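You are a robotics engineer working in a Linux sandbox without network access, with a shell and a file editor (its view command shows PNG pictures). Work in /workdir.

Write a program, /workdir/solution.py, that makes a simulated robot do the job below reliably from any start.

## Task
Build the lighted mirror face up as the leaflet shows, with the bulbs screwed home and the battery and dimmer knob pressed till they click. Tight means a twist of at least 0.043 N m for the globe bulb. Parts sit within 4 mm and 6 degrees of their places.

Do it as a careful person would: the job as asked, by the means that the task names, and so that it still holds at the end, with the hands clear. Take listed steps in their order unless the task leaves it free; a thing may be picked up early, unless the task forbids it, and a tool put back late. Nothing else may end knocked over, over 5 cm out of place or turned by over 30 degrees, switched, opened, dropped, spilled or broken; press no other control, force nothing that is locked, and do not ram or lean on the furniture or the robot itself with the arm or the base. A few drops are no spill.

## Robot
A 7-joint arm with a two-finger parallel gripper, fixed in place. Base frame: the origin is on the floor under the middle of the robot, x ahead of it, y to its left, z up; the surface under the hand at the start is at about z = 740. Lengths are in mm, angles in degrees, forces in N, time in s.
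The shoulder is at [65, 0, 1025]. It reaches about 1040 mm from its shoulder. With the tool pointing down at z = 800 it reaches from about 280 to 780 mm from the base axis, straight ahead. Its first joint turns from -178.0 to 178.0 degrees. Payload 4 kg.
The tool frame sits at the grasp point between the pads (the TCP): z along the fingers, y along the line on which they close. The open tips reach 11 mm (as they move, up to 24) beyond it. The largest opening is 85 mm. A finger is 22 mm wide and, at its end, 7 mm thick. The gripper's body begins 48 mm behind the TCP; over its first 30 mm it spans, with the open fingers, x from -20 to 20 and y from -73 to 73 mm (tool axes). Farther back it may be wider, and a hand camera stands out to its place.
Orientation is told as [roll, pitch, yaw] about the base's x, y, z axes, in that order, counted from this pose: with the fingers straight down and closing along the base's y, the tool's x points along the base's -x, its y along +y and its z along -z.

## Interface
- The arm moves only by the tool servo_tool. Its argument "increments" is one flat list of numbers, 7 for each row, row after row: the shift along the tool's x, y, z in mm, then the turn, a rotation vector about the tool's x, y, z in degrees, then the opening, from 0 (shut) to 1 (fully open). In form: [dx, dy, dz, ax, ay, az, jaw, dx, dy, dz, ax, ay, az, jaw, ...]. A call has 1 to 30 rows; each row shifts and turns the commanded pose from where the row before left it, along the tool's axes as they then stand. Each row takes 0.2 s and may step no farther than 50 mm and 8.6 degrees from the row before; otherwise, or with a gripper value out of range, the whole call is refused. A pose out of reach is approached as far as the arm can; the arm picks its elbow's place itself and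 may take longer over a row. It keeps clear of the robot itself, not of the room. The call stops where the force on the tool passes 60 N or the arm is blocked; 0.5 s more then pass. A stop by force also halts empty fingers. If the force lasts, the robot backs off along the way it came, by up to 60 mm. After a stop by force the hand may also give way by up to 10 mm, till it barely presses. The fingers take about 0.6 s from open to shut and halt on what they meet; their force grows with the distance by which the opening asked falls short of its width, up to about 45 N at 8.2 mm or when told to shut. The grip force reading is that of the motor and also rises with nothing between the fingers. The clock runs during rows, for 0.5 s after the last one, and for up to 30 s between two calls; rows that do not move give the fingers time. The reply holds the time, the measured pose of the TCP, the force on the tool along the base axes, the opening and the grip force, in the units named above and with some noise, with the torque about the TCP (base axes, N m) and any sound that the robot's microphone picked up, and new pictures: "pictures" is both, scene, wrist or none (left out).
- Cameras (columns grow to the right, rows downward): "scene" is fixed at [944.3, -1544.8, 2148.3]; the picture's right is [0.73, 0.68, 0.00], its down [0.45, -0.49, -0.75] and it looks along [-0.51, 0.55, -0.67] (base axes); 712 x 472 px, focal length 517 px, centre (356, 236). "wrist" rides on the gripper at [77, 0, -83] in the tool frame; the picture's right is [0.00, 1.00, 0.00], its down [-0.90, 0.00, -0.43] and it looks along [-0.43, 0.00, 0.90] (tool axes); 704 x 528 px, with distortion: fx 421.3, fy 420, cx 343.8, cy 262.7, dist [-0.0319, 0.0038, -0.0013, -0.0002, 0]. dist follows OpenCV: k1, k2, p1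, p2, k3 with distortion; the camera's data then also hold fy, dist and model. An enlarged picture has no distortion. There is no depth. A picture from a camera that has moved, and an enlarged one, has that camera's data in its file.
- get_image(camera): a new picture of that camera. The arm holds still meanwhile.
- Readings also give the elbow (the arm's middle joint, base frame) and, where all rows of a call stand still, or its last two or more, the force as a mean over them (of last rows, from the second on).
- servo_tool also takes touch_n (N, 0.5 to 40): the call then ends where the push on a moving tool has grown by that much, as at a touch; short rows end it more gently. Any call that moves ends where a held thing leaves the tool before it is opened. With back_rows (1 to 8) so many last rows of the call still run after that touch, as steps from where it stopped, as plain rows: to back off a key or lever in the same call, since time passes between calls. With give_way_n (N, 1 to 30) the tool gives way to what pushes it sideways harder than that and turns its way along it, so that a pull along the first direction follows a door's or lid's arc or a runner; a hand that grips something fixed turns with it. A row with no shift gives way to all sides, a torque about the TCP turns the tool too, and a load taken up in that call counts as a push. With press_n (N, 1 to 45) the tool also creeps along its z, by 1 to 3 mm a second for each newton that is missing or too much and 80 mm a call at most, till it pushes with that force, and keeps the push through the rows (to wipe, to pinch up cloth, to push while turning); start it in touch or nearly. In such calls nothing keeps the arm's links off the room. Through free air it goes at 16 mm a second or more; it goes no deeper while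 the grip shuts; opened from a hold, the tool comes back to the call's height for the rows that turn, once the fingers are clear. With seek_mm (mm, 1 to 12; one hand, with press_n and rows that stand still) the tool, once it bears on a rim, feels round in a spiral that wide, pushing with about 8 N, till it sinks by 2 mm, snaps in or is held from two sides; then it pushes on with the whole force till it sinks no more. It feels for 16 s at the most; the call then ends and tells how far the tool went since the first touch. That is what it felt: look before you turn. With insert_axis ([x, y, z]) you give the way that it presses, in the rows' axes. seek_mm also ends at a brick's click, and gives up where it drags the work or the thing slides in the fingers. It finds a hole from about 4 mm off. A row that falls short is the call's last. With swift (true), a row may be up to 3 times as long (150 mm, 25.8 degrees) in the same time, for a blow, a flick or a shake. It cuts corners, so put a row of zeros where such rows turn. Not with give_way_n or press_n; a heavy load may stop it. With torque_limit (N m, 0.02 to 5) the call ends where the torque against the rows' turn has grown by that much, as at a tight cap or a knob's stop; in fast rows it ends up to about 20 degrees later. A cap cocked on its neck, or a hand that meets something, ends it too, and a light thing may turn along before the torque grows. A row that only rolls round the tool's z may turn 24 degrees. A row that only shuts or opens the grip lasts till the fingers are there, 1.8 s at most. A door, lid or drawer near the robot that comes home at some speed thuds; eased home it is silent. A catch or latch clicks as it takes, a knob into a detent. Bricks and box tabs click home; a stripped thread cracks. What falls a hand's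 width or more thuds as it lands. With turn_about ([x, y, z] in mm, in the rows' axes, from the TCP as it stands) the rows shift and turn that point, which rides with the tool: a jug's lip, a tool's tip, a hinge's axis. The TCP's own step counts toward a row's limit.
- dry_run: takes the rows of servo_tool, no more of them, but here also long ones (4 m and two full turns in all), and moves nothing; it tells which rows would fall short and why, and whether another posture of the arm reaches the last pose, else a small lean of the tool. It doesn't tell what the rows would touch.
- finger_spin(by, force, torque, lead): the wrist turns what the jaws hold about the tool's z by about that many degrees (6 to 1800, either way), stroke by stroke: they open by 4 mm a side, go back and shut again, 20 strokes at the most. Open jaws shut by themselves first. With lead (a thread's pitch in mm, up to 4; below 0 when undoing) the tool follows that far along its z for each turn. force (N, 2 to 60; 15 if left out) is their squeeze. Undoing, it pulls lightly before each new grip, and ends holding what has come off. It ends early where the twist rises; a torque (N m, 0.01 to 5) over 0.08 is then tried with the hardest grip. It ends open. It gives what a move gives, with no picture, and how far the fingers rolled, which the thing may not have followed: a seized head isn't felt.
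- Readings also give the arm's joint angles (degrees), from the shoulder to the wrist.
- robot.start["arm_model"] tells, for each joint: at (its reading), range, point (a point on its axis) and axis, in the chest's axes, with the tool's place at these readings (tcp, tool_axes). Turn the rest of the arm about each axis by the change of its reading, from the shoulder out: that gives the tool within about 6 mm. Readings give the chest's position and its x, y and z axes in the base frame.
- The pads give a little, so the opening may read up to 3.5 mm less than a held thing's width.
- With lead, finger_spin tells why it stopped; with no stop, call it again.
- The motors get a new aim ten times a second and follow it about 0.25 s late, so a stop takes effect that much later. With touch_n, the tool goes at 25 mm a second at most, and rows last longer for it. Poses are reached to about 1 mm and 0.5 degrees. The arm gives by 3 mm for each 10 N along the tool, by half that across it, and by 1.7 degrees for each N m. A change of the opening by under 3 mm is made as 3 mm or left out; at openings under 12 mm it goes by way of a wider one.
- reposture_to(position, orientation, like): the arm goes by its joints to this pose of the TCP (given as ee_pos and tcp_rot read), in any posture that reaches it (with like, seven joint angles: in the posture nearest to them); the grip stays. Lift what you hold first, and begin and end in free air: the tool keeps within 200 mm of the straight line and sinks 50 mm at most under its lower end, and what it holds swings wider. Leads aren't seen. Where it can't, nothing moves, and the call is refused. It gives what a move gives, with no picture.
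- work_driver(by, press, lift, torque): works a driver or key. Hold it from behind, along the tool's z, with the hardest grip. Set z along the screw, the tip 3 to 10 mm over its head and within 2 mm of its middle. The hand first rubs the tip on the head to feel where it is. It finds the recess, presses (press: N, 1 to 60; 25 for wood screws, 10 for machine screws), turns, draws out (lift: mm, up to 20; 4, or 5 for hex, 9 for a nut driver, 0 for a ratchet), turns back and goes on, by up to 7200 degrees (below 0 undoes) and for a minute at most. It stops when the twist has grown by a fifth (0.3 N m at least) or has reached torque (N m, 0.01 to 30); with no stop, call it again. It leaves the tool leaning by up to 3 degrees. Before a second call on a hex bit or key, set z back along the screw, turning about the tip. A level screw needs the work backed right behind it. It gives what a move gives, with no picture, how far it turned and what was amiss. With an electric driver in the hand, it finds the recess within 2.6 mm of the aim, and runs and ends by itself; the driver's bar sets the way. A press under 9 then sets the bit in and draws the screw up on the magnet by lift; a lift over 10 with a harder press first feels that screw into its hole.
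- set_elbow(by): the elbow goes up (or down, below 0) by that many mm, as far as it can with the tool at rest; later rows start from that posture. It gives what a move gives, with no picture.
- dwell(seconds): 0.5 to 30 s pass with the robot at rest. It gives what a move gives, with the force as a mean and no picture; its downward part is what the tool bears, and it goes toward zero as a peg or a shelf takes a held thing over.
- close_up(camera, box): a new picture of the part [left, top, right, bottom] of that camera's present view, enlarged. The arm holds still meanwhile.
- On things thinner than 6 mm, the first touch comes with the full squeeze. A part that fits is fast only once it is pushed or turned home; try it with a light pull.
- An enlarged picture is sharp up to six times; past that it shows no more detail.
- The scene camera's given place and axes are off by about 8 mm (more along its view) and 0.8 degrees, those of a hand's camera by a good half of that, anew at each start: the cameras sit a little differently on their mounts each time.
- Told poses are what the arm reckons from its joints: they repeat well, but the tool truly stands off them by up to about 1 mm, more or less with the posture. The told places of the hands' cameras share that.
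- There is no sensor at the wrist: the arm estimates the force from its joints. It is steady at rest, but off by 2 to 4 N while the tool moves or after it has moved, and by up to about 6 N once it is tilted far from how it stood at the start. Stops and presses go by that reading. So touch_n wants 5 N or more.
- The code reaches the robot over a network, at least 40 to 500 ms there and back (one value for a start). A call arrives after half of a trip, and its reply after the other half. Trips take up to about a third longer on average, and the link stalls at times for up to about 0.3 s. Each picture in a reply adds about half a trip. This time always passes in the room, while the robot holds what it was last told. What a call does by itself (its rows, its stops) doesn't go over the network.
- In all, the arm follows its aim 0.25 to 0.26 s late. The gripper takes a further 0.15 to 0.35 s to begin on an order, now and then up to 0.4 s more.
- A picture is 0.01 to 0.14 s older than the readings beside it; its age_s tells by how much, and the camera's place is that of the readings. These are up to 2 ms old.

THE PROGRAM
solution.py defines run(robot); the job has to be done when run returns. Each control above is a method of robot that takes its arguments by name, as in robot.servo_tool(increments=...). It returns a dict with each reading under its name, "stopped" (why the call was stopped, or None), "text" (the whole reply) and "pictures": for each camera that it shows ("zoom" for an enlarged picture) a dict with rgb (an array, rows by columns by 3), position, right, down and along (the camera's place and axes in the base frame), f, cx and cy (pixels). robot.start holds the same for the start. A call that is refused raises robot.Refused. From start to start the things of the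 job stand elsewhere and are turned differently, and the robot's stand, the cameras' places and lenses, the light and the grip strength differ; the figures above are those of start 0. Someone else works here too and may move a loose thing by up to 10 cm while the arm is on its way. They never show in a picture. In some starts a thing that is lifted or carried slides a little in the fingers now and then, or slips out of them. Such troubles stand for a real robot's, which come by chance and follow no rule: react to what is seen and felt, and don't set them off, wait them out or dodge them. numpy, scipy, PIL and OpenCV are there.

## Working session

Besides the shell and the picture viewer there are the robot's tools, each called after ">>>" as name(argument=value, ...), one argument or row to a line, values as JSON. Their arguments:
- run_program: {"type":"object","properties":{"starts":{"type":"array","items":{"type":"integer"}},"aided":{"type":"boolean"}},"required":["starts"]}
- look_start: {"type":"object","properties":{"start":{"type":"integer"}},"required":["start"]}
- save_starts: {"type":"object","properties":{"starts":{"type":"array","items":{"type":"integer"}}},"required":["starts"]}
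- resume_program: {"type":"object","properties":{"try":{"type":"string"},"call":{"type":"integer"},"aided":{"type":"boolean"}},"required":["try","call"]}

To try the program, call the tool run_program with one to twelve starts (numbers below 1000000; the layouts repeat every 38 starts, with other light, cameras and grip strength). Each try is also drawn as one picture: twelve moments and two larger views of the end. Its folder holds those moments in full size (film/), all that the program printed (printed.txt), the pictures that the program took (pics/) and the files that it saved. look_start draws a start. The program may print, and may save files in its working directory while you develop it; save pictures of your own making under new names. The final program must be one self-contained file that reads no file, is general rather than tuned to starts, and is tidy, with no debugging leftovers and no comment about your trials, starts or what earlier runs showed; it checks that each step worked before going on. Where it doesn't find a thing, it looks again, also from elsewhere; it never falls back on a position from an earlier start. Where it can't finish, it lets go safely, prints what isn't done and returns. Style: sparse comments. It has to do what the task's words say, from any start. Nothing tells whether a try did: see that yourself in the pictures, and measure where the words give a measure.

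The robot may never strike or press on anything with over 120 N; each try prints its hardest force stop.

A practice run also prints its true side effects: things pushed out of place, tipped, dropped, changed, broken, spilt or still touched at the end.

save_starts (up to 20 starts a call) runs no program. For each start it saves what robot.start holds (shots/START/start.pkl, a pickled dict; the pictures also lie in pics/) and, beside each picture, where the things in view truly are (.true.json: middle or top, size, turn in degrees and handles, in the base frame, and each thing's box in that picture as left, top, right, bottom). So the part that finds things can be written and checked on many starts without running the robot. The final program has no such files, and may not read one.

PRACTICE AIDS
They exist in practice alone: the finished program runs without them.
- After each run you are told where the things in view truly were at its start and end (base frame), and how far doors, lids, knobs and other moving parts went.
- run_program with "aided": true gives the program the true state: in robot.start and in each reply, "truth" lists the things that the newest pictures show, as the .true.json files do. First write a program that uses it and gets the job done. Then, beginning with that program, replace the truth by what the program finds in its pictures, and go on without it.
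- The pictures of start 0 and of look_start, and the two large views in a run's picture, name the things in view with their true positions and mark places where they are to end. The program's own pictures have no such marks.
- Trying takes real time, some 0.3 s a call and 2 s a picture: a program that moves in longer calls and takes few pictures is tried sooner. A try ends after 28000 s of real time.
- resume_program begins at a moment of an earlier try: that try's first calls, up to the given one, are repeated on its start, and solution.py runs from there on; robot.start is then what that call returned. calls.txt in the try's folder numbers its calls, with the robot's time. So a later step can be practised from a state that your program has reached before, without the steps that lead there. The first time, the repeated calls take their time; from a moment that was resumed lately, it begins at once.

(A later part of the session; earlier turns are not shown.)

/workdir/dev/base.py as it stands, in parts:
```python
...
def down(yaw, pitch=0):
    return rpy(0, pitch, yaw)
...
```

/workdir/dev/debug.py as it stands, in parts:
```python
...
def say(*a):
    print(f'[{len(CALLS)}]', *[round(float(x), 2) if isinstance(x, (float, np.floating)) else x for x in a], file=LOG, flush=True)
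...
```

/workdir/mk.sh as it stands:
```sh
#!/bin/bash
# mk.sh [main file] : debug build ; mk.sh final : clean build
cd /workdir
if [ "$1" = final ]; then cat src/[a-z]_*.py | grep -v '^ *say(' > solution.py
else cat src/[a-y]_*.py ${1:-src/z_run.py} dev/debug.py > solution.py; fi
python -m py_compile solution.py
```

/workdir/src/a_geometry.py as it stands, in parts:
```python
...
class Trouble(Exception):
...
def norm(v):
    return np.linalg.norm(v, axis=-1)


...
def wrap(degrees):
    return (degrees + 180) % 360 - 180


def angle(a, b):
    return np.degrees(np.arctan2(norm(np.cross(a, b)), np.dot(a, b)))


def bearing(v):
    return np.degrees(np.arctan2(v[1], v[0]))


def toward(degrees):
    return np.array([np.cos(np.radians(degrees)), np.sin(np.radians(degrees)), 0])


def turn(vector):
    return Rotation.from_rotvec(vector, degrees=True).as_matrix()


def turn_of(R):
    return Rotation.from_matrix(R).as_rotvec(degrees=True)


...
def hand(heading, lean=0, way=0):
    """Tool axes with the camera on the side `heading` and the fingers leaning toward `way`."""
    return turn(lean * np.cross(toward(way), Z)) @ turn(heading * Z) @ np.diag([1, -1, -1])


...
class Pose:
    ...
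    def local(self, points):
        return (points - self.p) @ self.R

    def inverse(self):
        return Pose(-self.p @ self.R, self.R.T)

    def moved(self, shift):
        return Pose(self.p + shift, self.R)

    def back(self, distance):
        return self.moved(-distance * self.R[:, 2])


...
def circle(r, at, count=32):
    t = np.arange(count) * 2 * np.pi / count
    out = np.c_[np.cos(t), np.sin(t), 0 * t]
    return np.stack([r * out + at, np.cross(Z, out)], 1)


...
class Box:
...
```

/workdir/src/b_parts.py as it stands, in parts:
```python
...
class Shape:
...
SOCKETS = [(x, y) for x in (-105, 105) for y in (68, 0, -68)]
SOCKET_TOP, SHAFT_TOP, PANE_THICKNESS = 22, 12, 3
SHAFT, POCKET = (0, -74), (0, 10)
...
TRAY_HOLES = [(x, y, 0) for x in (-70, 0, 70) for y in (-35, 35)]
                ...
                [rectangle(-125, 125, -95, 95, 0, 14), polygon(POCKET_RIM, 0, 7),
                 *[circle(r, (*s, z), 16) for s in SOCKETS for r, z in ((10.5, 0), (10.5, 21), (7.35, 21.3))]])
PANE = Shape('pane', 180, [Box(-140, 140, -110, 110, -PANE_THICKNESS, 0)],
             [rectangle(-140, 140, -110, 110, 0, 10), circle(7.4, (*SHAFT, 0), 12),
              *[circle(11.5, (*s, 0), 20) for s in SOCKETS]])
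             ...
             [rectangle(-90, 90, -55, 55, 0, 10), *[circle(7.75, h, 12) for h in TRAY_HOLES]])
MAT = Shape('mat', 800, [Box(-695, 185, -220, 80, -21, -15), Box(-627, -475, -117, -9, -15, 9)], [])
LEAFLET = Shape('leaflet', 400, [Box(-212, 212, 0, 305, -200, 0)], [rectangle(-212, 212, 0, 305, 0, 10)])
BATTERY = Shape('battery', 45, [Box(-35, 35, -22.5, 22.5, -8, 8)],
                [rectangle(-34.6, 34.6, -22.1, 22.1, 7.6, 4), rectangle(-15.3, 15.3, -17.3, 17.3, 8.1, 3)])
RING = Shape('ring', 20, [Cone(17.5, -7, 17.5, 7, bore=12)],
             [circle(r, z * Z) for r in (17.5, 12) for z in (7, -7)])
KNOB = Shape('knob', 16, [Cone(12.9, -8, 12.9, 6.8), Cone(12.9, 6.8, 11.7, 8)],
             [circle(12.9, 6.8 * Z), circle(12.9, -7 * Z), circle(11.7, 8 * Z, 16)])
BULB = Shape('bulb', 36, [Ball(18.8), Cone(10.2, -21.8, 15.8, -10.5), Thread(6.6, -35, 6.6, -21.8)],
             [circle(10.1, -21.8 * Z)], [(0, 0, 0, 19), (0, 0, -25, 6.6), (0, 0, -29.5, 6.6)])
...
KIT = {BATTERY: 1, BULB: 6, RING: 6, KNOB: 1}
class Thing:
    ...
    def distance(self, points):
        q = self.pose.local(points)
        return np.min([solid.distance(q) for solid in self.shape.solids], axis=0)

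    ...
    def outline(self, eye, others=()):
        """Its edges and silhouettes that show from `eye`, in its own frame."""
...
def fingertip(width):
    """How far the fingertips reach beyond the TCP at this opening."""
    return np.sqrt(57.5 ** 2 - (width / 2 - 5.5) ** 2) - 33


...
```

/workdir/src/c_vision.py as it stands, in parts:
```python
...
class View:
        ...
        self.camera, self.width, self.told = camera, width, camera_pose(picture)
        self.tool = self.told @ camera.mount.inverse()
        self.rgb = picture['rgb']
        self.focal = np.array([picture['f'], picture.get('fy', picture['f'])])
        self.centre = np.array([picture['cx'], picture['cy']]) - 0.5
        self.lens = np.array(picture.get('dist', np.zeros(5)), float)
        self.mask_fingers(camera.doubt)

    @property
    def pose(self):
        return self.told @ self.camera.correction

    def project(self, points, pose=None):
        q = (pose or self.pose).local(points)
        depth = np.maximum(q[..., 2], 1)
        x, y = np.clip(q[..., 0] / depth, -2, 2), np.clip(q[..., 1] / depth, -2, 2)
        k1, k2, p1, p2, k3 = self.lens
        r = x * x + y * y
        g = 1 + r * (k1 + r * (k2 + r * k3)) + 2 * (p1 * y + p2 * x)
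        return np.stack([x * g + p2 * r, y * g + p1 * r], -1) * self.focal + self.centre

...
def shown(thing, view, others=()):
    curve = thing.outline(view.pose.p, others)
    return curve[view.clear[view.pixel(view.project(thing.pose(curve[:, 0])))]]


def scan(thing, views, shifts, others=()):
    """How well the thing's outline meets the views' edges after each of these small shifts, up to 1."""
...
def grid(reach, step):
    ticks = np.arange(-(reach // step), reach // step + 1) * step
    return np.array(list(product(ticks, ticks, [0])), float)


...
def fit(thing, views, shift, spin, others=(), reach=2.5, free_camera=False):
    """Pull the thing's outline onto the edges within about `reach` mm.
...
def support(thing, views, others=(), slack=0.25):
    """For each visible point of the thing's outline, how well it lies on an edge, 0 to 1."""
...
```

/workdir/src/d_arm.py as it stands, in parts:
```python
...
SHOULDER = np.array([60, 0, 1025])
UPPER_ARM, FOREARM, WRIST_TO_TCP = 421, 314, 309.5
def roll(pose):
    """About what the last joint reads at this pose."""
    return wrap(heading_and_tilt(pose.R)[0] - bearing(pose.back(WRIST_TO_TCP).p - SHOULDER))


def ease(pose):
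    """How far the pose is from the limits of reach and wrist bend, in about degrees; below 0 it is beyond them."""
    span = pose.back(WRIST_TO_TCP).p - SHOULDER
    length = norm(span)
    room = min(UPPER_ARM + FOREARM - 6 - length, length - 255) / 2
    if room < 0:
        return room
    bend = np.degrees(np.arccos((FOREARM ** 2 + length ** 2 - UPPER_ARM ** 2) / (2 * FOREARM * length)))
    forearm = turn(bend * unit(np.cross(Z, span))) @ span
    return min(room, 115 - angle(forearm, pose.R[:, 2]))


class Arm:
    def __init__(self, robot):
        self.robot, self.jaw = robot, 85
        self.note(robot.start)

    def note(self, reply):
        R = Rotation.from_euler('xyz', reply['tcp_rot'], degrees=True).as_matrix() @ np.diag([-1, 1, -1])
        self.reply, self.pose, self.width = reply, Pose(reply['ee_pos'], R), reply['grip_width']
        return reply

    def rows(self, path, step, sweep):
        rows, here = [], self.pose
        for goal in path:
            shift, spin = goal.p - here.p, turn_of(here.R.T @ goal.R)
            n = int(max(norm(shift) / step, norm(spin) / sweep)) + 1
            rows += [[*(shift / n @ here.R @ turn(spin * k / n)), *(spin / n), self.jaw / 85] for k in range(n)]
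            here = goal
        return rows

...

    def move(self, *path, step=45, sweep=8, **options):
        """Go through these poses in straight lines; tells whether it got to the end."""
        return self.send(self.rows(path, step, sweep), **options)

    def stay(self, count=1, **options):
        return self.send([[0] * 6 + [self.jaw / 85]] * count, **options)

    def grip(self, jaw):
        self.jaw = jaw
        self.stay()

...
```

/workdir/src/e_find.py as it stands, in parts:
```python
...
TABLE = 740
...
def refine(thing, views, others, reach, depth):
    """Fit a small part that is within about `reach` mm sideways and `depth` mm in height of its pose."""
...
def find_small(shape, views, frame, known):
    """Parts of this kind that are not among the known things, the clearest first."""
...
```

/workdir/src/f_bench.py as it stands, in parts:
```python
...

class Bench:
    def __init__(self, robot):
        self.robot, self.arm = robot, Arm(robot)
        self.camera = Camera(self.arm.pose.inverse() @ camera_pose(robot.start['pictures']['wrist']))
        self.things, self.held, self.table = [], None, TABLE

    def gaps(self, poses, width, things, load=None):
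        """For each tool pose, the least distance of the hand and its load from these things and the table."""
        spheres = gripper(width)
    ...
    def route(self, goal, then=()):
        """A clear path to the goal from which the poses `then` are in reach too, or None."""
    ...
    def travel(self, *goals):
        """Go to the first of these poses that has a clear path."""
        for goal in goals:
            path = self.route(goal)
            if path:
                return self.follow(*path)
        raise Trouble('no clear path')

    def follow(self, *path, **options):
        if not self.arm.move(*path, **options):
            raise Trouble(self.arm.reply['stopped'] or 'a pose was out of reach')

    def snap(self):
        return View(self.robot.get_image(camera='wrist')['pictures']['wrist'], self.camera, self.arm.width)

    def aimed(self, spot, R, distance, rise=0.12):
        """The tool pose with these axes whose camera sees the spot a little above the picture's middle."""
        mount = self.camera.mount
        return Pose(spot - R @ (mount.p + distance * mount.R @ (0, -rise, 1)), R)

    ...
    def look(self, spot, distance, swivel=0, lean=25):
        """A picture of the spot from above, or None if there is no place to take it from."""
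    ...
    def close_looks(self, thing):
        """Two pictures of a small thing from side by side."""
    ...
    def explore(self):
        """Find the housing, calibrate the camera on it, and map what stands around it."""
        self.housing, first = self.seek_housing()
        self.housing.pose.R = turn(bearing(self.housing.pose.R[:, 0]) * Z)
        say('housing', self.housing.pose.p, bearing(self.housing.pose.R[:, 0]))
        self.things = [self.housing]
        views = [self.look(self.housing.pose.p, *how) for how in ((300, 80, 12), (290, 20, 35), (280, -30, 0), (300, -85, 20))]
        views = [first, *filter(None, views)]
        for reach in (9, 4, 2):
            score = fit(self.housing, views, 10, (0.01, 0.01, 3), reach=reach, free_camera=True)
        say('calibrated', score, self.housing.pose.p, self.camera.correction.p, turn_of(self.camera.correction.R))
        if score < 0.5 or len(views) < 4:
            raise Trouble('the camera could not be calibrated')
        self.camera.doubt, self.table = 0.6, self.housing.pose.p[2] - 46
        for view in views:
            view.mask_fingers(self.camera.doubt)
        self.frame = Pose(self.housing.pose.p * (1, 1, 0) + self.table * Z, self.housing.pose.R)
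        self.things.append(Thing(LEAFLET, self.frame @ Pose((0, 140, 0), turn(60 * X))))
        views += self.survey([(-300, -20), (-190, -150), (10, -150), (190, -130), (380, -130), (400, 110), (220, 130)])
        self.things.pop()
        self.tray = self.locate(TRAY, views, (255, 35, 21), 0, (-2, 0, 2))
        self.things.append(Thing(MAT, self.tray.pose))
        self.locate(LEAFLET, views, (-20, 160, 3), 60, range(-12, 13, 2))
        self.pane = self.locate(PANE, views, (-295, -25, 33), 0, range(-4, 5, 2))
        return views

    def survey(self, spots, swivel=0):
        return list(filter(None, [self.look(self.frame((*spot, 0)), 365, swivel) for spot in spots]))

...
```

View /tmp/a.png

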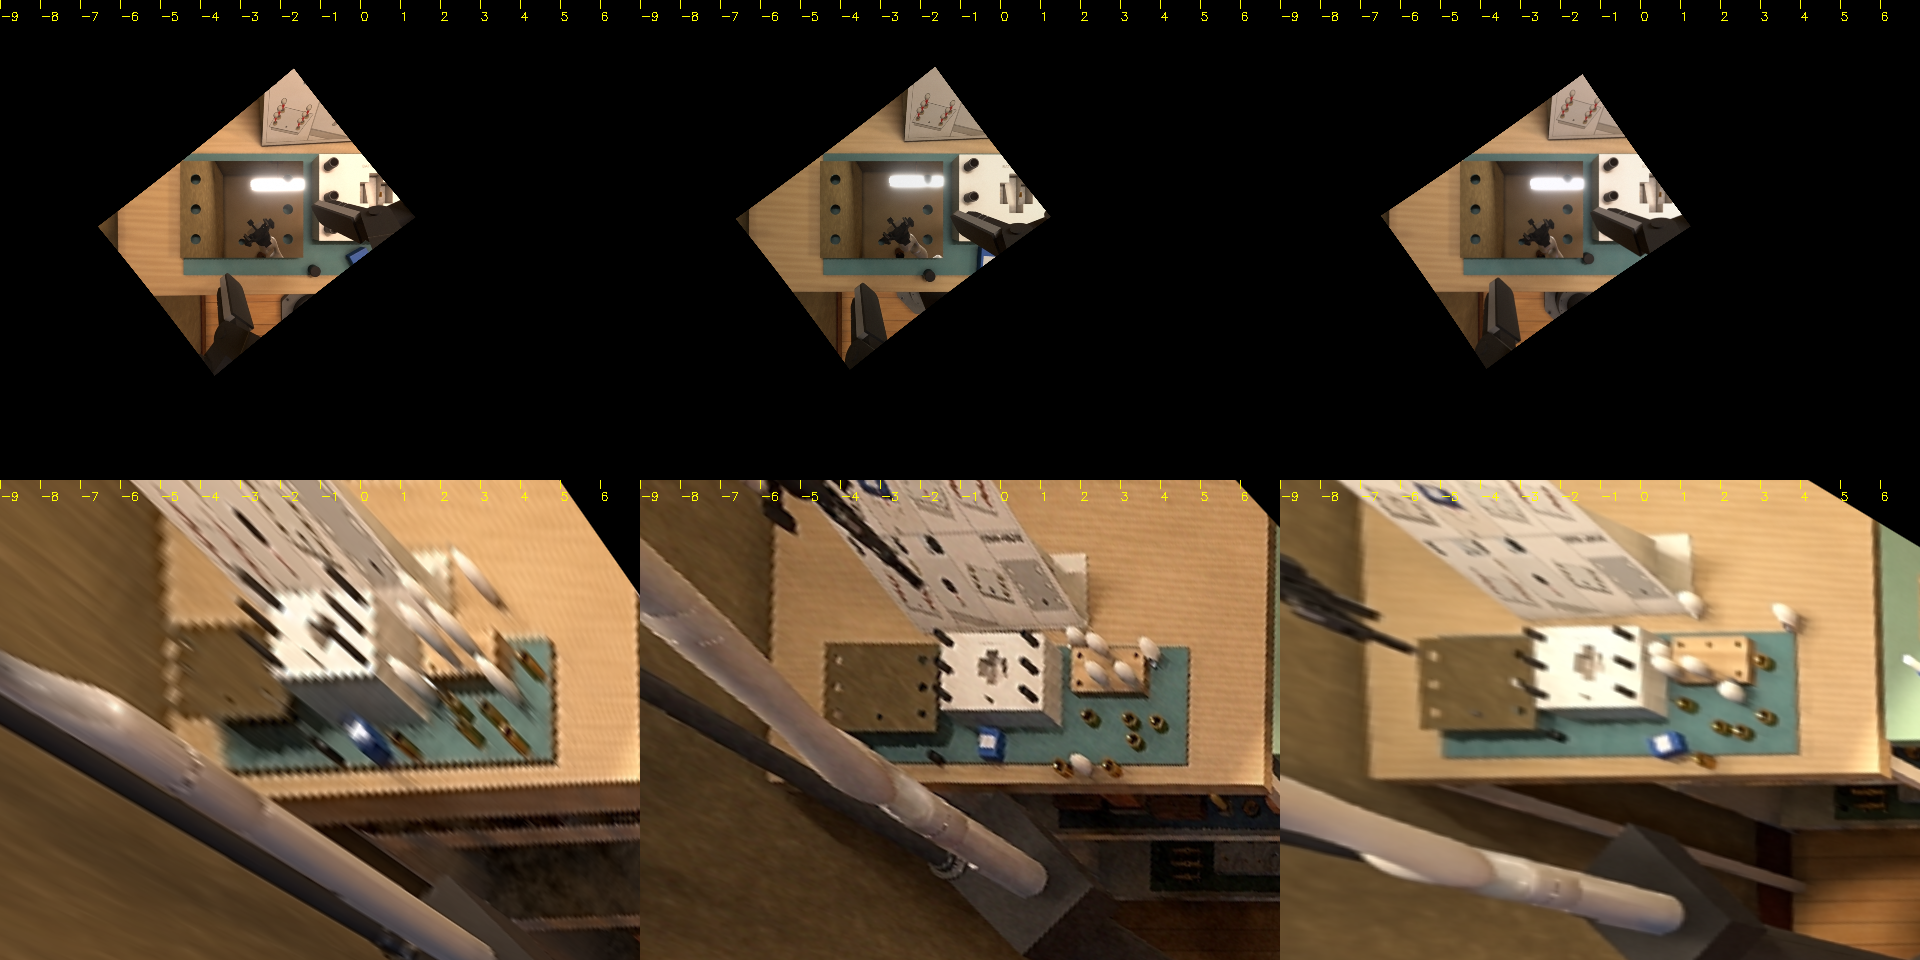

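```bash
cd /workdir && python - <<'EOF'
s=open('src/b_parts.py').read()
s=s.replace("MAT = Shape('mat', 800, [Box(-695, 185, -220, 80, -21, -15), Box(-627, -475, -117, -9, -15, 9)], [])",
"""# In the tray's frame: the mat, the pane's rails, and the space beyond the end of the bench.
BOARD = Shape('board', 2000, [Box(-695, 185, -220, 80, -21, -15), Box(-627, -475, -117, -9, -15, 9),
                              Box(-999, -860, -999, 999, -99, 999)], [])""")
s=s.replace("""[circle(r, (*s, z), 16) for s in SOCKETS for r, z in ((10.5, 0), (10.5, 21), (7.35, 21.3))]])""",
"""[circle(r, (*s, z), 16) for s in SOCKETS for r, z in ((10.5, 0), (10.5, 21), (7.35, 21.3))],
                 circle(3, (*SHAFT, SHAFT_TOP), 10)])""")
open('src/b_parts.py','w').write(s)

s=open('src/d_arm.py').read()
s=s.replace("UPPER_ARM + FOREARM - 6 - length","UPPER_ARM + FOREARM - 2 - length")
s=s.replace("""        self.robot, self.jaw = robot, 85
""","""        self.robot, self.jaw, self.clicks = robot, 85, 0
""").replace("""reply['grip_width']
        return reply
""","""reply['grip_width']
        self.clicks += 'heard: snap' in reply.get('text', '')
        return reply
""")
s=s.replace("""    def rows(self, path, step, sweep):
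        rows, here = [], self.pose
""","""    def rows(self, path, step, sweep, start=None):
        rows, here = [], start or self.pose
""").replace("""    def move(self, *path, step=45, sweep=8, **options):""","""    def move(self, *path, step=45, sweep=8, start=None, **options):""").replace("self.rows(path, step, sweep), **options","self.rows(path, step, sweep, start), **options")
s=s.replace("""    def grip(self, jaw):""","""    @property
    def holding(self):
        return self.width > self.jaw + 1.5

    def grip(self, jaw):""")
open('src/d_arm.py','w').write(s)

s=open('src/f_bench.py').read()
s=s.replace("Thing(MAT,","Thing(BOARD,")
s=s.replace("self.things, self.held, self.table = [], None, TABLE","self.things, self.loose, self.built, self.held, self.table = [], [], [], None, TABLE")
s=s.replace("""        views += self.survey([(-300, -20), (-190, -150), (10, -150), (190, -130), (380, -130), (400, 110), (220, 130)])
""","""        views += self.survey(SURVEY)
""")
s=s.replace("class Bench:","SURVEY = [(-300, -20), (-190, -150), (10, -150), (190, -130), (380, -130), (400, 110), (220, 130)]\nOUTSKIRTS = [(-30, 140), (-270, 150), (-480, 100), (-480, -150), (540, -130), (540, 100), (450, 280), (280, 290)]\n\n\nclass Bench:")
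s=s.replace("""range(-4, 5, 2))
        return views
""","""range(-4, 5, 2))
        self.take_stock([first, *views[-len(SURVEY):]])
""")
s=s.replace("""    def survey(self, spots, swivel=0):""","""    def stock(self, shape):
        return [thing for thing in self.loose if thing.shape is shape]

    def missing(self, shape):
        return KIT[shape] - sum(thing.shape is shape for thing in [*self.things, self.held] if thing)

    def forget(self, thing):
        self.things.remove(thing)
        self.loose.remove(thing)

    def take_stock(self, views):
        \"\"\"Bring the loose parts up to date with these pictures.\"\"\"
        for thing in list(self.loose):
            plain = [v for v in views if len(shown(thing, v, self.things)) > 0.8 * len(thing.outline(v.pose.p))]
            if plain and support(thing, plain, self.things, 1.5).mean() < 0.45:
                say('gone', self.told(thing))
                self.forget(thing)
        for shape in filter(self.missing, KIT):
            found = find_small(shape, views, self.frame, self.things)[:self.missing(shape)]
            self.things += found
            self.loose += found
            say('found', *[self.told(t) for t in found])

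    def search(self, shape, near):
        \"\"\"Look around, from `near` outward, until one more part of this kind is known.\"\"\"
        near, wanted = self.frame.local(near)[:2], len(self.stock(shape)) + 1
        for swivel, spots in ((0, [near, *SURVEY]), (40, OUTSKIRTS), (-50, [near, *SURVEY, *OUTSKIRTS])):
            for spot in sorted(spots, key=lambda s: norm(s - near)):
                self.take_stock(self.survey([spot], swivel))
                if len(self.stock(shape)) >= wanted:
                    return
        raise Trouble(f'a {shape.name} was not found')

    def survey(self, spots, swivel=0):""")
open('src/f_bench.py','w').write(s)
EOF
cat > src/g_handler.py <<'EOF'


# ---------------------------------------------------------------- picking up and putting down

# Width between the pads, and how far the TCP stays behind the part's origin.
GRIPS = {BATTERY: (45, 17.5), RING: (35, 20), KNOB: (26, 20), BULB: (37.6, 9)}
STANDOFF, HOVER = 45, 28


class Hold:
    """A way to hold a part: the tool's pose in the part's frame, with the pads closing along the part's y."""

    def __init__(self, width, height, lean, side, cost, level=0):
        R = hand(side, lean)
        self.tool, self.width, self.cost = Pose(level * Z - height * R[:, 2], R), width, cost


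def holds(shape, leans, sides=(0, 180)):
    width, height = GRIPS[shape]
    return [Hold(width, height + up, lean, side, lean / 6 + up / 2 + 2 * (shape is BULB and side == 0 and lean > 0))
            for lean in leans for side in sides for up in ((0, 3, 6) if shape is BULB else (0, 2.5))]


def any_holds(shape):
    if shape is not BULB:
        return holds(shape, (0, 12, 24))
    by_the_cap = [Hold(13.4, height, lean, side, 20, -37) for height in (15, 19) for lean in (68, 90) for side in (0, 180)]
    return holds(BULB, (0, 22, 45, 68, 90, 112)) + by_the_cap


def spun(shape, pose):
    """The poses in which the part looks the same."""
    return [pose @ Pose(R=turn(a * Z)) for a in range(0, 360, 180 if shape is BATTERY else 15)]


def strain(tool):
    """A cost for poses near the arm's limits."""
    return max(0, 8 - ease(tool)) / 2 + max(0, abs(roll(tool)) - 100) / 15 + angle(tool.R[:, 2], -Z) / 25


def reachable(*tools):
    return all(ease(tool) > 0 for tool in tools) and abs(roll(tools[0])) < 165


class Handler(Bench):
    def but(self, *excluded):
        return [thing for thing in self.things if thing not in excluded]

    def landings(self, shape, tool_in_part, width, goals, things):
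        """The tool poses that bring the part to one of these goals, with their costs, the best first."""
        tools = [(pose @ tool_in_part, goal) for goal in goals for pose in spun(shape, goal)]
        tools = [(tool, goal) for tool, goal in tools if tool.R[2, 2] < -0.3 and reachable(tool, tool.moved((HOVER + 10) * Z))]
        if not tools:
            return []
        gaps = self.gaps([tool.moved(4 * Z) for tool, _ in tools], width + 9, things)
        return sorted([(strain(tool) - min(gap, 16) / 3, tool, goal) for (tool, goal), gap in zip(tools, gaps) if gap > 1],
                      key=lambda landing: landing[0])

    def approaches(self, thing, hold, things):
        """The tool poses and openings from which the part can be taken this way, with their costs."""
        tools = [pose @ hold.tool for pose in spun(thing.shape, thing.pose)]
        tools = [tool for tool in tools if tool.R[2, 2] < -0.4 and reachable(tool, tool.back(STANDOFF), tool.moved(STANDOFF * Z))]
        found = []
        for spare in (15, 8) if tools else ():
            jaw = hold.width + spare
            lowest = np.minimum(self.gaps(tools, hold.width, things), self.gaps(tools, jaw, [*things, thing]))
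            beside = np.min([self.gaps([tool.back(d).moved(4 * Z) for tool in tools], jaw, things) for d in (0, 14, 30)], 0)
            found += [(hold.cost + strain(tool) - min(gap, 7) - spare / 5, tool, jaw)
                      for tool, low, gap in zip(tools, lowest, beside) if low > 0.7 and gap > 1.5]
        return found

    def plans(self, thing, ways, goals, things=None):
        """Grasps that can bring the part to one of these goals: (cost, hold, tool pose, opening), the best first."""
        things, found = [t for t in things or self.things if t is not thing], []
        for hold in ways:
            approaches = self.approaches(thing, hold, things)
            landings = approaches and self.landings(thing.shape, hold.tool, hold.width, goals, things)
            found += [(cost + landings[0][0], hold, tool, jaw) for cost, tool, jaw in approaches if landings]
        return sorted(found, key=lambda plan: plan[0])

    def inspect(self, thing):
        """Measure a loose part anew from close by."""
        views = self.close_looks(thing)
        if not refine(thing, views, self.things, 16, 6):
            self.forget(thing)
            self.take_stock(views)
            raise Trouble(f'the {thing.shape.name} is not where it was')
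        say('inspected', self.told(thing))
        self.take_stock(views)

    def pick(self, thing, plans):
        for _, hold, tool, jaw in plans[:12]:
            path = self.route(tool.back(STANDOFF), [tool])
            if path:
                break
        else:
            raise Trouble(f'no way to take the {thing.shape.name}')
        self.arm.jaw = jaw
        self.follow(*path)
        view, planned = self.snap(), tool @ hold.tool.inverse()
        seen = Thing(thing.shape, planned)
        score = fit(seen, [view], (2, 2, 0.7), (1, 1, 2 if thing.shape is BATTERY else 0.01), self.but(thing), reach=3)
        say('pick', self.told(seen), score, 'moved', seen.pose.p - planned.p, 'lean', angle(hold.tool.R[:, 2], -Z), 'jaw', jaw, 'roll', roll(tool), 'ease', ease(tool))
        if score < 0.45 or norm(seen.pose.p - planned.p) > 4:
            self.inspect(thing)
            raise Trouble(f'the {thing.shape.name} has moved')
        tool = seen.pose @ hold.tool
        self.follow(tool.back(28))
        self.arm.move(tool, step=5, touch_n=8)
        if norm(self.arm.pose.p - tool.p) > 3:
            self.back_off()
            self.inspect(thing)
            raise Trouble(f'the fingers were stopped on their way to the {thing.shape.name}')
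        self.held = Thing(thing.shape, self.arm.pose.inverse() @ seen.pose)
        self.held.pose.p[1] = 0
        self.forget(thing)
        self.arm.grip(hold.width - 6.5)
        say('gripped', self.arm.width, self.held.pose.p)
        if abs(self.arm.width - hold.width) > 3:
            self.release()
            raise Trouble(f'the {thing.shape.name} was not gripped')
        self.carry(self.arm.pose.moved(STANDOFF * Z), step=15)

    def carry(self, *path, **options):
        self.follow(*path, **options)
        if not self.arm.holding:
            raise Trouble(f'the {self.held.shape.name} slipped out')

    def back_off(self, distance=STANDOFF):
        self.arm.move(self.arm.pose.back(distance), step=15)

    def release(self, spare=10):
        """Let go; returns the part at the pose in which it was left."""
        thing, self.held = Thing(self.held.shape, self.arm.pose @ self.held.pose), None
        self.arm.grip(self.arm.width + spare)
        self.back_off()
        return thing

    def see_held(self, view):
        """Measure how the part sits between the pads; returns it in the base frame."""
        shape, expected = self.held.shape, view.tool @ self.held.pose
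        slides = grid(10, 1)[:, (0, 2, 1)] @ view.tool.R.T
        slide = slides[(scan(Thing(shape, expected), [view], slides) - 0.01 * norm(slides)).argmax()]
        stayed, slid = Thing(shape, expected), Thing(shape, expected.moved(slide))
        loose = 2 if shape is BULB else 0.5
        scores = (fit(stayed, [view], (0.7, 0.5, 0.7), (loose, 1.5, 0.5), reach=1.5),
                  fit(slid, [view], (3, 0.5, 3), (loose, 6, 0.5), reach=3) - 0.08)
        best = (stayed, slid)[np.argmax(scores)]
        say('in hand', self.told(best), np.array(scores), 'change', view.tool.local(best.pose.p) - self.held.pose.p, turn_of(expected.R.T @ best.pose.R))
        if max(scores) > 0.35:
            self.held.pose = view.tool.inverse() @ best.pose
        return Thing(shape, view.tool @ self.held.pose)

    def bring(self, goals, height):
        """Carry the part to `height` over the handiest of these goals; returns that goal, spun to suit the hand."""
        tool_in_part = self.held.pose.inverse()
        for _, tool, goal in self.landings(self.held.shape, tool_in_part, self.arm.width, goals, self.things)[:12]:
            hover = tool.moved(height * Z)
            lookouts = [self.aimed(goal.p - 12 * Z, tool.R, distance, 0.35) for distance in (175, 205)]
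            lookouts = [pose for pose in lookouts if ease(pose) > 0 and self.gaps([pose], self.arm.width, self.things, self.held) > 15]
            first = [*lookouts, hover.moved(20 * Z)][0]
            path = self.route(first, [hover, tool])
            if path:
                self.carry(*path)
                return tool @ self.held.pose
        raise Trouble(f'no way to put the {self.held.shape.name} in its place')

    def insert(self, host, seats, depth):
        """Lower the held part into one of these seats on `host`, which it enters `depth` mm before it rests."""
        seat = host.pose.inverse() @ self.bring([host.pose @ seat for seat in seats], depth + HOVER)

        def above(height):
            return (host.pose @ seat).moved(height * Z) @ self.held.pose.inverse()

        views = []
        for attempt in range(3):
            views = [*views[:1], self.snap()]
            load = self.see_held(views[-1])
            if len(views) == 1:
                self.track(host, views, load)
                self.carry(above(depth + HOVER))
                views.append(self.snap())
                load = self.see_held(views[-1])
            self.track(host, views, load)
            self.carry(above(depth + 14), step=10)
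            self.carry(above(depth + 4), step=5)
            say('entry', (self.arm.pose.p - above(depth + 4).p), self.told(Thing(self.held.shape, self.arm.pose @ self.held.pose)))
            self.arm.move(above(-1), step=3, touch_n=7)
            say('lowered', (self.arm.pose.p - above(0).p), self.arm.reply['stopped'], self.arm.reply['wrist_force'])
            if self.arm.pose.p[2] > above(depth / 2).p[2]:
                self.arm.stay(10, press_n=9, seek_mm=3, insert_axis=(-Z @ self.arm.pose.R).tolist())
                say('SOUGHT', (self.arm.pose.p - above(0).p), self.arm.reply['stopped'])
            if self.arm.holding and self.arm.pose.p[2] < above(depth / 2).p[2]:
                return
            self.carry(self.arm.pose.moved(HOVER * Z), step=10)
        raise Trouble(f'the {self.held.shape.name} did not go in')

    def track(self, host, views, load=None):
        """Correct the pose of the housing or tray, and of what is built on it."""
        others, before = [*self.things, *filter(None, [load])], host.pose
        score = fit(host, views, (1.5, 1.5, 0.4), (0.01, 0.01, 0.4), others, reach=3)
        say('track', host.shape.name, score, host.pose.p - before.p)
        if host is self.housing:
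            for thing in self.built:
                thing.pose = host.pose @ before.inverse() @ thing.pose
        return score

    def free_holes(self):
        seats = [Pose(np.add(hole, 22 * Z)) for hole in TRAY_HOLES]
        return [seat for seat in seats if all(t.distance(self.tray.pose(seat.p[None])) > 24 for t in self.loose)]

    def free_spots(self, shape):
        """Resting poses on open stretches of the mat."""
        spots = self.frame([(u, v, 25) for u in range(190, 400, 20) for v in range(-140, -60, 20)])
        room = np.min([t.distance(spots) for t in [self.tray, *self.loose]], 0)
        spots = spots[np.argsort(norm(spots - SHOULDER) / 40 - np.minimum(room, 70))[:3]]
        if shape is not BULB:
            return [Pose(spot - 11 * Z, self.frame.R) for spot in spots]
        return [Pose(spot, turn((bearing(SHOULDER - spot) + d) * Z) @ turn(68 * Y)) for spot in spots for d in (-40, 0, 40)]

    def lay_down(self):
        goal = self.bring(self.free_spots(self.held.shape), HOVER)
        self.see_held(self.snap())
        tool = goal @ self.held.pose.inverse()
        self.carry(tool.moved(8 * Z), step=20)
        self.arm.move(tool.moved(-1.5 * Z), step=3, touch_n=5)
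        return self.leave()

    def stand_in_tray(self):
        self.insert(self.tray, self.free_holes(), 13)
        return self.leave()

    def leave(self):
        thing = self.release()
        self.things.append(thing)
        self.loose.append(thing)
        self.inspect(thing)
        return thing
EOF
cat > src/h_builder.py <<'EOF'


# ---------------------------------------------------------------- building the mirror

TORQUE, PITCH = 0.08, 2.8


def flat(yaw, dip):
    """Tool axes in the pane's frame: the pads above and below it, the fingers along y turned by `yaw` and dipped."""
    along = toward(90 - yaw)
    return turn(-dip * X) @ np.c_[np.cross(-Z, along), -Z, along]


def at_edge(x, yaw, dip, above, depth=0):
    """A tool pose at the pane's lower front edge."""
    R = flat(yaw, dip)
    return Pose((x, -110, -PANE_THICKNESS) + R @ (0, -above, depth), R)


def tipped(pose, y, degrees):
    """The pane's pose with its front raised about the line across its underside at y."""
    pivot = Pose((0, y, -PANE_THICKNESS))
    return pose @ pivot @ Pose(R=turn(-degrees * X)) @ pivot.inverse()


class Builder(Handler):
    def fetch(self, shape, ways, goals):
        """Pick up the part of this kind that is easiest to bring to the goals."""
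        if not self.stock(shape):
            self.search(shape, self.arm.pose.p)
        for thing in sorted(self.stock(shape), key=lambda t: norm(t.pose.p - SHOULDER)):
            plans = self.plans(thing, ways, goals)
            if plans:
                return self.pick(thing, plans)
        self.shift(thing)
        return self.fetch(shape, ways, goals)

    def shift(self, thing):
        """Move a part to where it is easier to take: a bulb into the tray if it can, anything else onto the mat."""
        if thing.shape is BULB:
            holes = [self.tray.pose @ hole for hole in self.free_holes()]
            holes = [hole for hole in holes if ease(Pose(hole.p + STANDOFF * Z, hand(0))) > 5]
            plans = self.plans(thing, holds(BULB, (20, 32, 44), sides=(180,)), holes)
            if plans:
                self.pick(thing, plans)
                return self.stand_in_tray()
        self.pick(thing, self.plans(thing, any_holds(thing.shape), self.free_spots(thing.shape)))
        return self.lay_down()

    def mount(self, shape, seat, depth, leans):
        self.fetch(shape, holds(shape, leans), [self.housing.pose @ seat])
        self.insert(self.housing, [seat], depth)

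    def confirm(self, shape, seat):
        """Check by eye that the part sits in its seat, and count it as built."""
        thing = Thing(shape, self.housing.pose @ seat)
        views = [self.snap()]
        score = fit(thing, views, 2, (2, 2, 2), self.things)
        off = (self.housing.pose @ seat).local(thing.pose.p)
        say('confirm', self.told(thing), score, off)
        thing.pose = self.housing.pose @ seat
        self.things.append(thing)
        self.built.append(thing)

    def press_home(self, top, travel, clicks):
        """Push with shut fingers on this point until it has clicked and sunk."""
        out = bearing(top - SHOULDER)
        tools = [Pose(top, hand(out + swivel, lean, out)).back(fingertip(0)) for lean in (0, 8, 16) for swivel in (0, 40, -40)]
        tool = next((tool for tool in tools if ease(tool.moved(15 * Z)) > 6), tools[-1])
        self.arm.grip(0)
        self.travel(tool.moved(15 * Z))
        self.arm.move(tool.moved(-(travel + 3) * Z), step=3, touch_n=6)
        first = self.arm.pose.p[2]
        say('touched', self.arm.pose.p - tool.p)
        for force in (25, 36, 45, 45):
            self.arm.stay(10, press_n=force, insert_axis=(-Z @ self.arm.pose.R).tolist())
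            say('pressed', force, self.arm.pose.p - tool.p, self.arm.reply['wrist_force'])
            if self.arm.clicks > clicks:
                break
        sunk = first - self.arm.pose.p[2]
        self.arm.move(self.arm.pose.moved(60 * Z), step=15)
        self.arm.grip(70)
        if self.arm.clicks == clicks and sunk < 0.8 * travel:
            raise Trouble('it did not click')

    def fit_battery(self):
        clicks = self.arm.clicks
        self.mount(BATTERY, Pose((*POCKET, 2)), 6, (0, 12))
        self.release(9)
        self.press_home(self.housing.pose((*POCKET, 10)), 12, clicks)
        self.confirm(BATTERY, Pose((*POCKET, -10)))

    def fit_knob(self):
        clicks = self.arm.clicks
        self.mount(KNOB, Pose((*SHAFT, 13)), 7, (0, 12, 24))
        self.release()
        self.press_home(self.housing.pose((*SHAFT, 21)), 2, clicks)
        self.confirm(KNOB, Pose((*SHAFT, 11)))

    def fit_ring(self, socket):
        seat = Pose((*socket, PANE_THICKNESS + 7))
        self.mount(RING, seat, SOCKET_TOP - PANE_THICKNESS, (0, 12, 24))
        self.release()
        self.confirm(RING, seat)

    def fit_bulb(self, socket):
        self.mount(BULB, Pose((*socket, 52)), 5, (0, 15, 28))
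        seat = self.arm.pose @ self.held.pose
        if angle(self.arm.pose.R[:, 2], -Z) < 6:
            self.held = None
            self.spin()
        else:
            self.wind(seat)
        self.back_off()
        self.confirm(BULB, Pose((*socket, 43)))

    def spin(self):
        for _ in range(5):
            reply = self.arm.note(self.robot.finger_spin(by=400, force=15, torque=TORQUE, lead=PITCH))
            self.arm.jaw = self.arm.width
            say('spin', reply['stopped'], [line for line in reply['text'].split('\n') if 'rolled' in line], self.arm.pose.p)
            if 'twist' in (reply['stopped'] or ''):
                return
        raise Trouble('the bulb did not come tight')

    def wind(self, seat):
        raise SystemExit

    def pane_moves(self, pane, x, yaw):
        """The tool's poses to pinch the pane, lift it, hang it on the far sockets and let its front down."""
        grip, seat = at_edge(x, yaw, 0, 1.5), self.housing.pose.moved(PANE_THICKNESS * Z)
        pinch = pane @ at_edge(x, yaw, 27, 9)
        lifted = tipped(pane, 49, 11) @ grip
        hung = tipped(seat.moved(SOCKET_TOP * Z), 68, 8) @ grip
        raised = Pose(lifted.p * (1, 1, 0) + (hung.p[2] + 25) * Z, (tipped(pane, 0, 8) @ grip).R)
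        lowering = [seat.moved(z * Z) @ at_edge(x, yaw, dip, 11, depth)
                    for z, dip, depth in ((22, 27, 0), (14, 35, -12), (-3, 35, -14), (-3, 35, -60))]
        return [pinch.back(STANDOFF).moved(70 * Z), pinch.back(STANDOFF), pinch], [lifted, raised], hung, lowering

    def pane_plans(self, things):
        found = []
        for x, yaw in product((-30, -55, -5, 20), (15, 22, 30, 38, 45, 8)):
            pinch, lift, hung, lowering = self.pane_moves(self.pane.pose, x, yaw)
            room = min(ease(pose) for pose in [*pinch, *lift, hung, *lowering])
            gap = min(self.gaps([*pinch, *lowering], 22, things).min(), self.gaps([*lift, hung], 3, things).min())
            if room > 0 and gap > 1:
                found.append((abs(x + 30) / 20 + abs(yaw - 15) / 10 - min(room, 12) / 2 - min(gap, 6), x, yaw))
        return [plan[1:] for plan in sorted(found)]

    def clear_way(self):
        """Move the parts that the pane would cover or that lie where the hand must pass."""
        seated = Thing(PANE, self.housing.pose.moved(PANE_THICKNESS * Z))
        for thing in list(self.loose):
            if thing in self.loose and thing.gap(seated) < 40:
                if thing.gap(seated) < 3 or not self.plans(thing, any_holds(thing.shape), self.free_spots(thing.shape), [*self.but(self.pane), seated]):
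                    self.shift(thing)
        while not self.pane_plans(self.but(self.pane, self.housing)):
            blockers = [t for t in self.loose if self.pane_plans(self.but(self.pane, self.housing, t))]
            if not blockers:
                raise Trouble('no way to bring the pane')
            self.shift(blockers[0])

    def fit_pane(self):
        self.clear_way()
        views = [self.look(self.pane.pose((x, -40, 0)), 290, swivel) for x, swivel in ((30, -20), (-30, 20))]
        score = fit(self.pane, list(filter(None, views)), 2, (0.3, 0.3, 1), self.things, reach=4)
        say('pane', self.told(self.pane), score, self.frame.local(self.pane.pose.p))
        self.arm.jaw = 22
        for x, yaw in self.pane_plans(self.but(self.pane, self.housing)):
            pinch, lift, hung, lowering = self.pane_moves(self.pane.pose, x, yaw)
            path = self.route(pinch[0], [*pinch[1:], *lift, hung, *lowering])
            if path:
                break
        else:
            raise Trouble('no way to take the pane')
        say('pane plan', x, yaw)
        self.follow(*path)
        self.follow(pinch[1], step=30)
        self.follow(pinch[2], step=10, touch_n=10)
        self.arm.grip(0)
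        self.follow(lift[0], step=3, sweep=1.5, start=pinch[2])
        self.follow(lift[1], step=8, sweep=2, start=lift[0])
        say('lifted', self.arm.width, self.arm.reply['joint angles'], self.arm.pose.p - lift[1].p)
        self.follow(hung.moved(20 * Z), step=20)
        self.follow(hung.moved(6 * Z), step=6)
        self.follow(hung.moved(-7 * Z), step=3)
        bent = turn_of(self.arm.pose.R @ hung.R.T) @ self.housing.pose.R
        say('probe', bent, self.arm.pose.p - hung.moved(-7 * Z).p)
        self.follow(hung.moved(-14 * Z), step=3, start=hung.moved(-7 * Z))
        self.arm.jaw = 22
        self.follow(*lowering[:3], step=3, sweep=3, start=hung.moved(-14 * Z))
        self.follow(lowering[3], step=10, start=lowering[2])
        self.follow(self.arm.pose.moved(100 * Z))
        self.arm.jaw = 85
        self.pane.pose = self.housing.pose.moved(PANE_THICKNESS * Z)
        views = list(filter(None, [self.look(self.housing.pose((x, -30, 0)), 290, swivel) for x, swivel in ((-40, 20), (40, -20))]))
        score = fit(self.pane, views, (4, 4, 10), 2, self.but(self.housing), reach=5)
        say('seated', self.told(self.pane), score, self.housing.pose.local(self.pane.pose.p), angle(self.pane.pose.R[:, 2], Z))
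        self.built.append(self.pane)
        self.track(self.housing, views)

    def recover(self):
        if self.held and self.arm.holding:
            self.arm.move(self.arm.pose.moved(30 * Z), step=15)
            self.lay_down()
        else:
            self.held = None
            self.arm.move(self.arm.pose.moved(30 * Z), step=15)

    def persist(self, step, *arguments):
        for tries_left in reversed(range(6)):
            try:
                return step(*arguments)
            except Trouble as trouble:
                say('TROUBLE', step.__name__, trouble)
                self.recover()
                if not tries_left:
                    raise
EOF
cat > src/z_run.py <<'EOF'


def run(robot):
    builder = Builder(robot)
    builder.persist(builder.explore)
    builder.persist(builder.fit_battery)
    builder.persist(builder.fit_pane)
    sockets = sorted(SOCKETS, key=lambda s: -norm(builder.housing.pose((*s, 0)) - SHOULDER))
    for socket in sockets:
        builder.persist(builder.fit_ring, socket)
    for socket in sockets:
        builder.persist(builder.fit_bulb, socket)
    builder.persist(builder.fit_knob)
EOF
cat >> dev/debug.py <<'EOF'
def _told(self, th):
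    key = {'battery': 'pack'}.get(th.shape.name, th.shape.name); c = th.pose((0, 0, {'bulb': -8, 'pane': -1.5}.get(th.shape.name, 0)))
    where = f"{th.shape.name}@{np.round(self.frame.local(th.pose.p)).astype(int)} t{angle(th.pose.R[:, 2], Z):.0f}"
    t = min([t for t in TRUTH if t['name'].endswith(key)], key=lambda t: norm(c - t['centre']), default=None)
    if t is None or norm(c - t['centre']) > 30: return where
    return where + f"/{t['tilt']} err{np.round(c - t['centre'], 1)}" + (f" yaw{wrap(2 * (bearing(th.pose.R[:, 0]) - t['yaw'])) / 2:.1f}" if key in ('pack', 'pane') else '')
Bench.told = _told
EOF
./mk.sh
```

```text
(no output)
```

>>> run_program(
  starts=[1],
  aided=true,
)

```text
start 1: the program ran to its end; ended at 317 s after 213 calls; force stops 0; side effects: glo bulb0 is still touched; picture: runs/021_start1/film.png
truly, at the start (base frame, mm): mirror housing middle [330.0, 471.0, 777.0], turned -45.0 degrees; mirror pane middle [103.0, 662.0, 771.0], turned -45.0 degrees; trim ring middle [423.0, 283.0, 753.0], turned -57.0 degrees; trim ring middle [406.0, 211.0, 753.0], turned -158.0 degrees; trim ring middle [497.0, 202.0, 753.0], turned 126.0 degrees; trim ring middle [142.0, 411.0, 753.0], turned 89.0 degrees; trim ring middle [582.0, 187.0, 753.0], turned -147.0 degrees; trim ring middle [459.0, 146.0, 753.0], turned -45.0 degrees; battery pack middle [197.0, 337.0, 754.0], turned -131.0 degrees; globe bulb middle [358.0, 161.0, 757.0], turned 135.0 degrees; globe bulb middle [510.0, 291.0, 775.0], turned -45.0 degrees; globe bulb middle [510.0, 113.0, 762.0], turned -105.0 degrees; globe bulb middle [595.0, 469.0, 756.0], turned -171.0 degrees; globe bulb middle [559.0, 340.0, 775.0], turned -45.0 degrees; globe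 bulb middle [609.0, 291.0, 775.0], turned -45.0 degrees; black dimmer knob middle [273.0, 294.0, 754.0], turned -179.0 degrees
truly, at the end (base frame, mm): mirror housing middle [330.0, 471.0, 777.0], turned -45.0 degrees; mirror pane middle [329.0, 472.0, 787.0], turned -45.0 degrees; trim ring middle [403.0, 398.0, 796.0], turned -58.0 degrees; trim ring middle [304.0, 593.0, 796.0], turned -143.0 degrees; trim ring middle [208.0, 498.0, 796.0], turned -90.0 degrees; trim ring middle [452.0, 445.0, 796.0], turned -166.0 degrees; trim ring middle [355.0, 349.0, 796.0], turned -14.0 degrees; trim ring middle [256.0, 546.0, 796.0], turned 165.0 degrees; globe bulb middle [304.0, 594.0, 829.0], turned -19.0 degrees; globe bulb middle [510.0, 291.0, 775.0], turned -45.0 degrees; globe bulb middle [510.0, 113.0, 762.0], turned -105.0 degrees; globe bulb middle [595.0, 469.0, 756.0], turned -171.0 degrees; globe bulb middle [559.0, 340.0, 775.0], turned -45.0 degrees; globe bulb middle [609.0, 291.0, 775.0], turned -45.0 degrees; black dimmer knob middle [273.0, 294.0, 754.0], turned -179.0 degrees; mirror leaflet middle [466.0, 694.0, 873.0], turned -39.0 degrees
```

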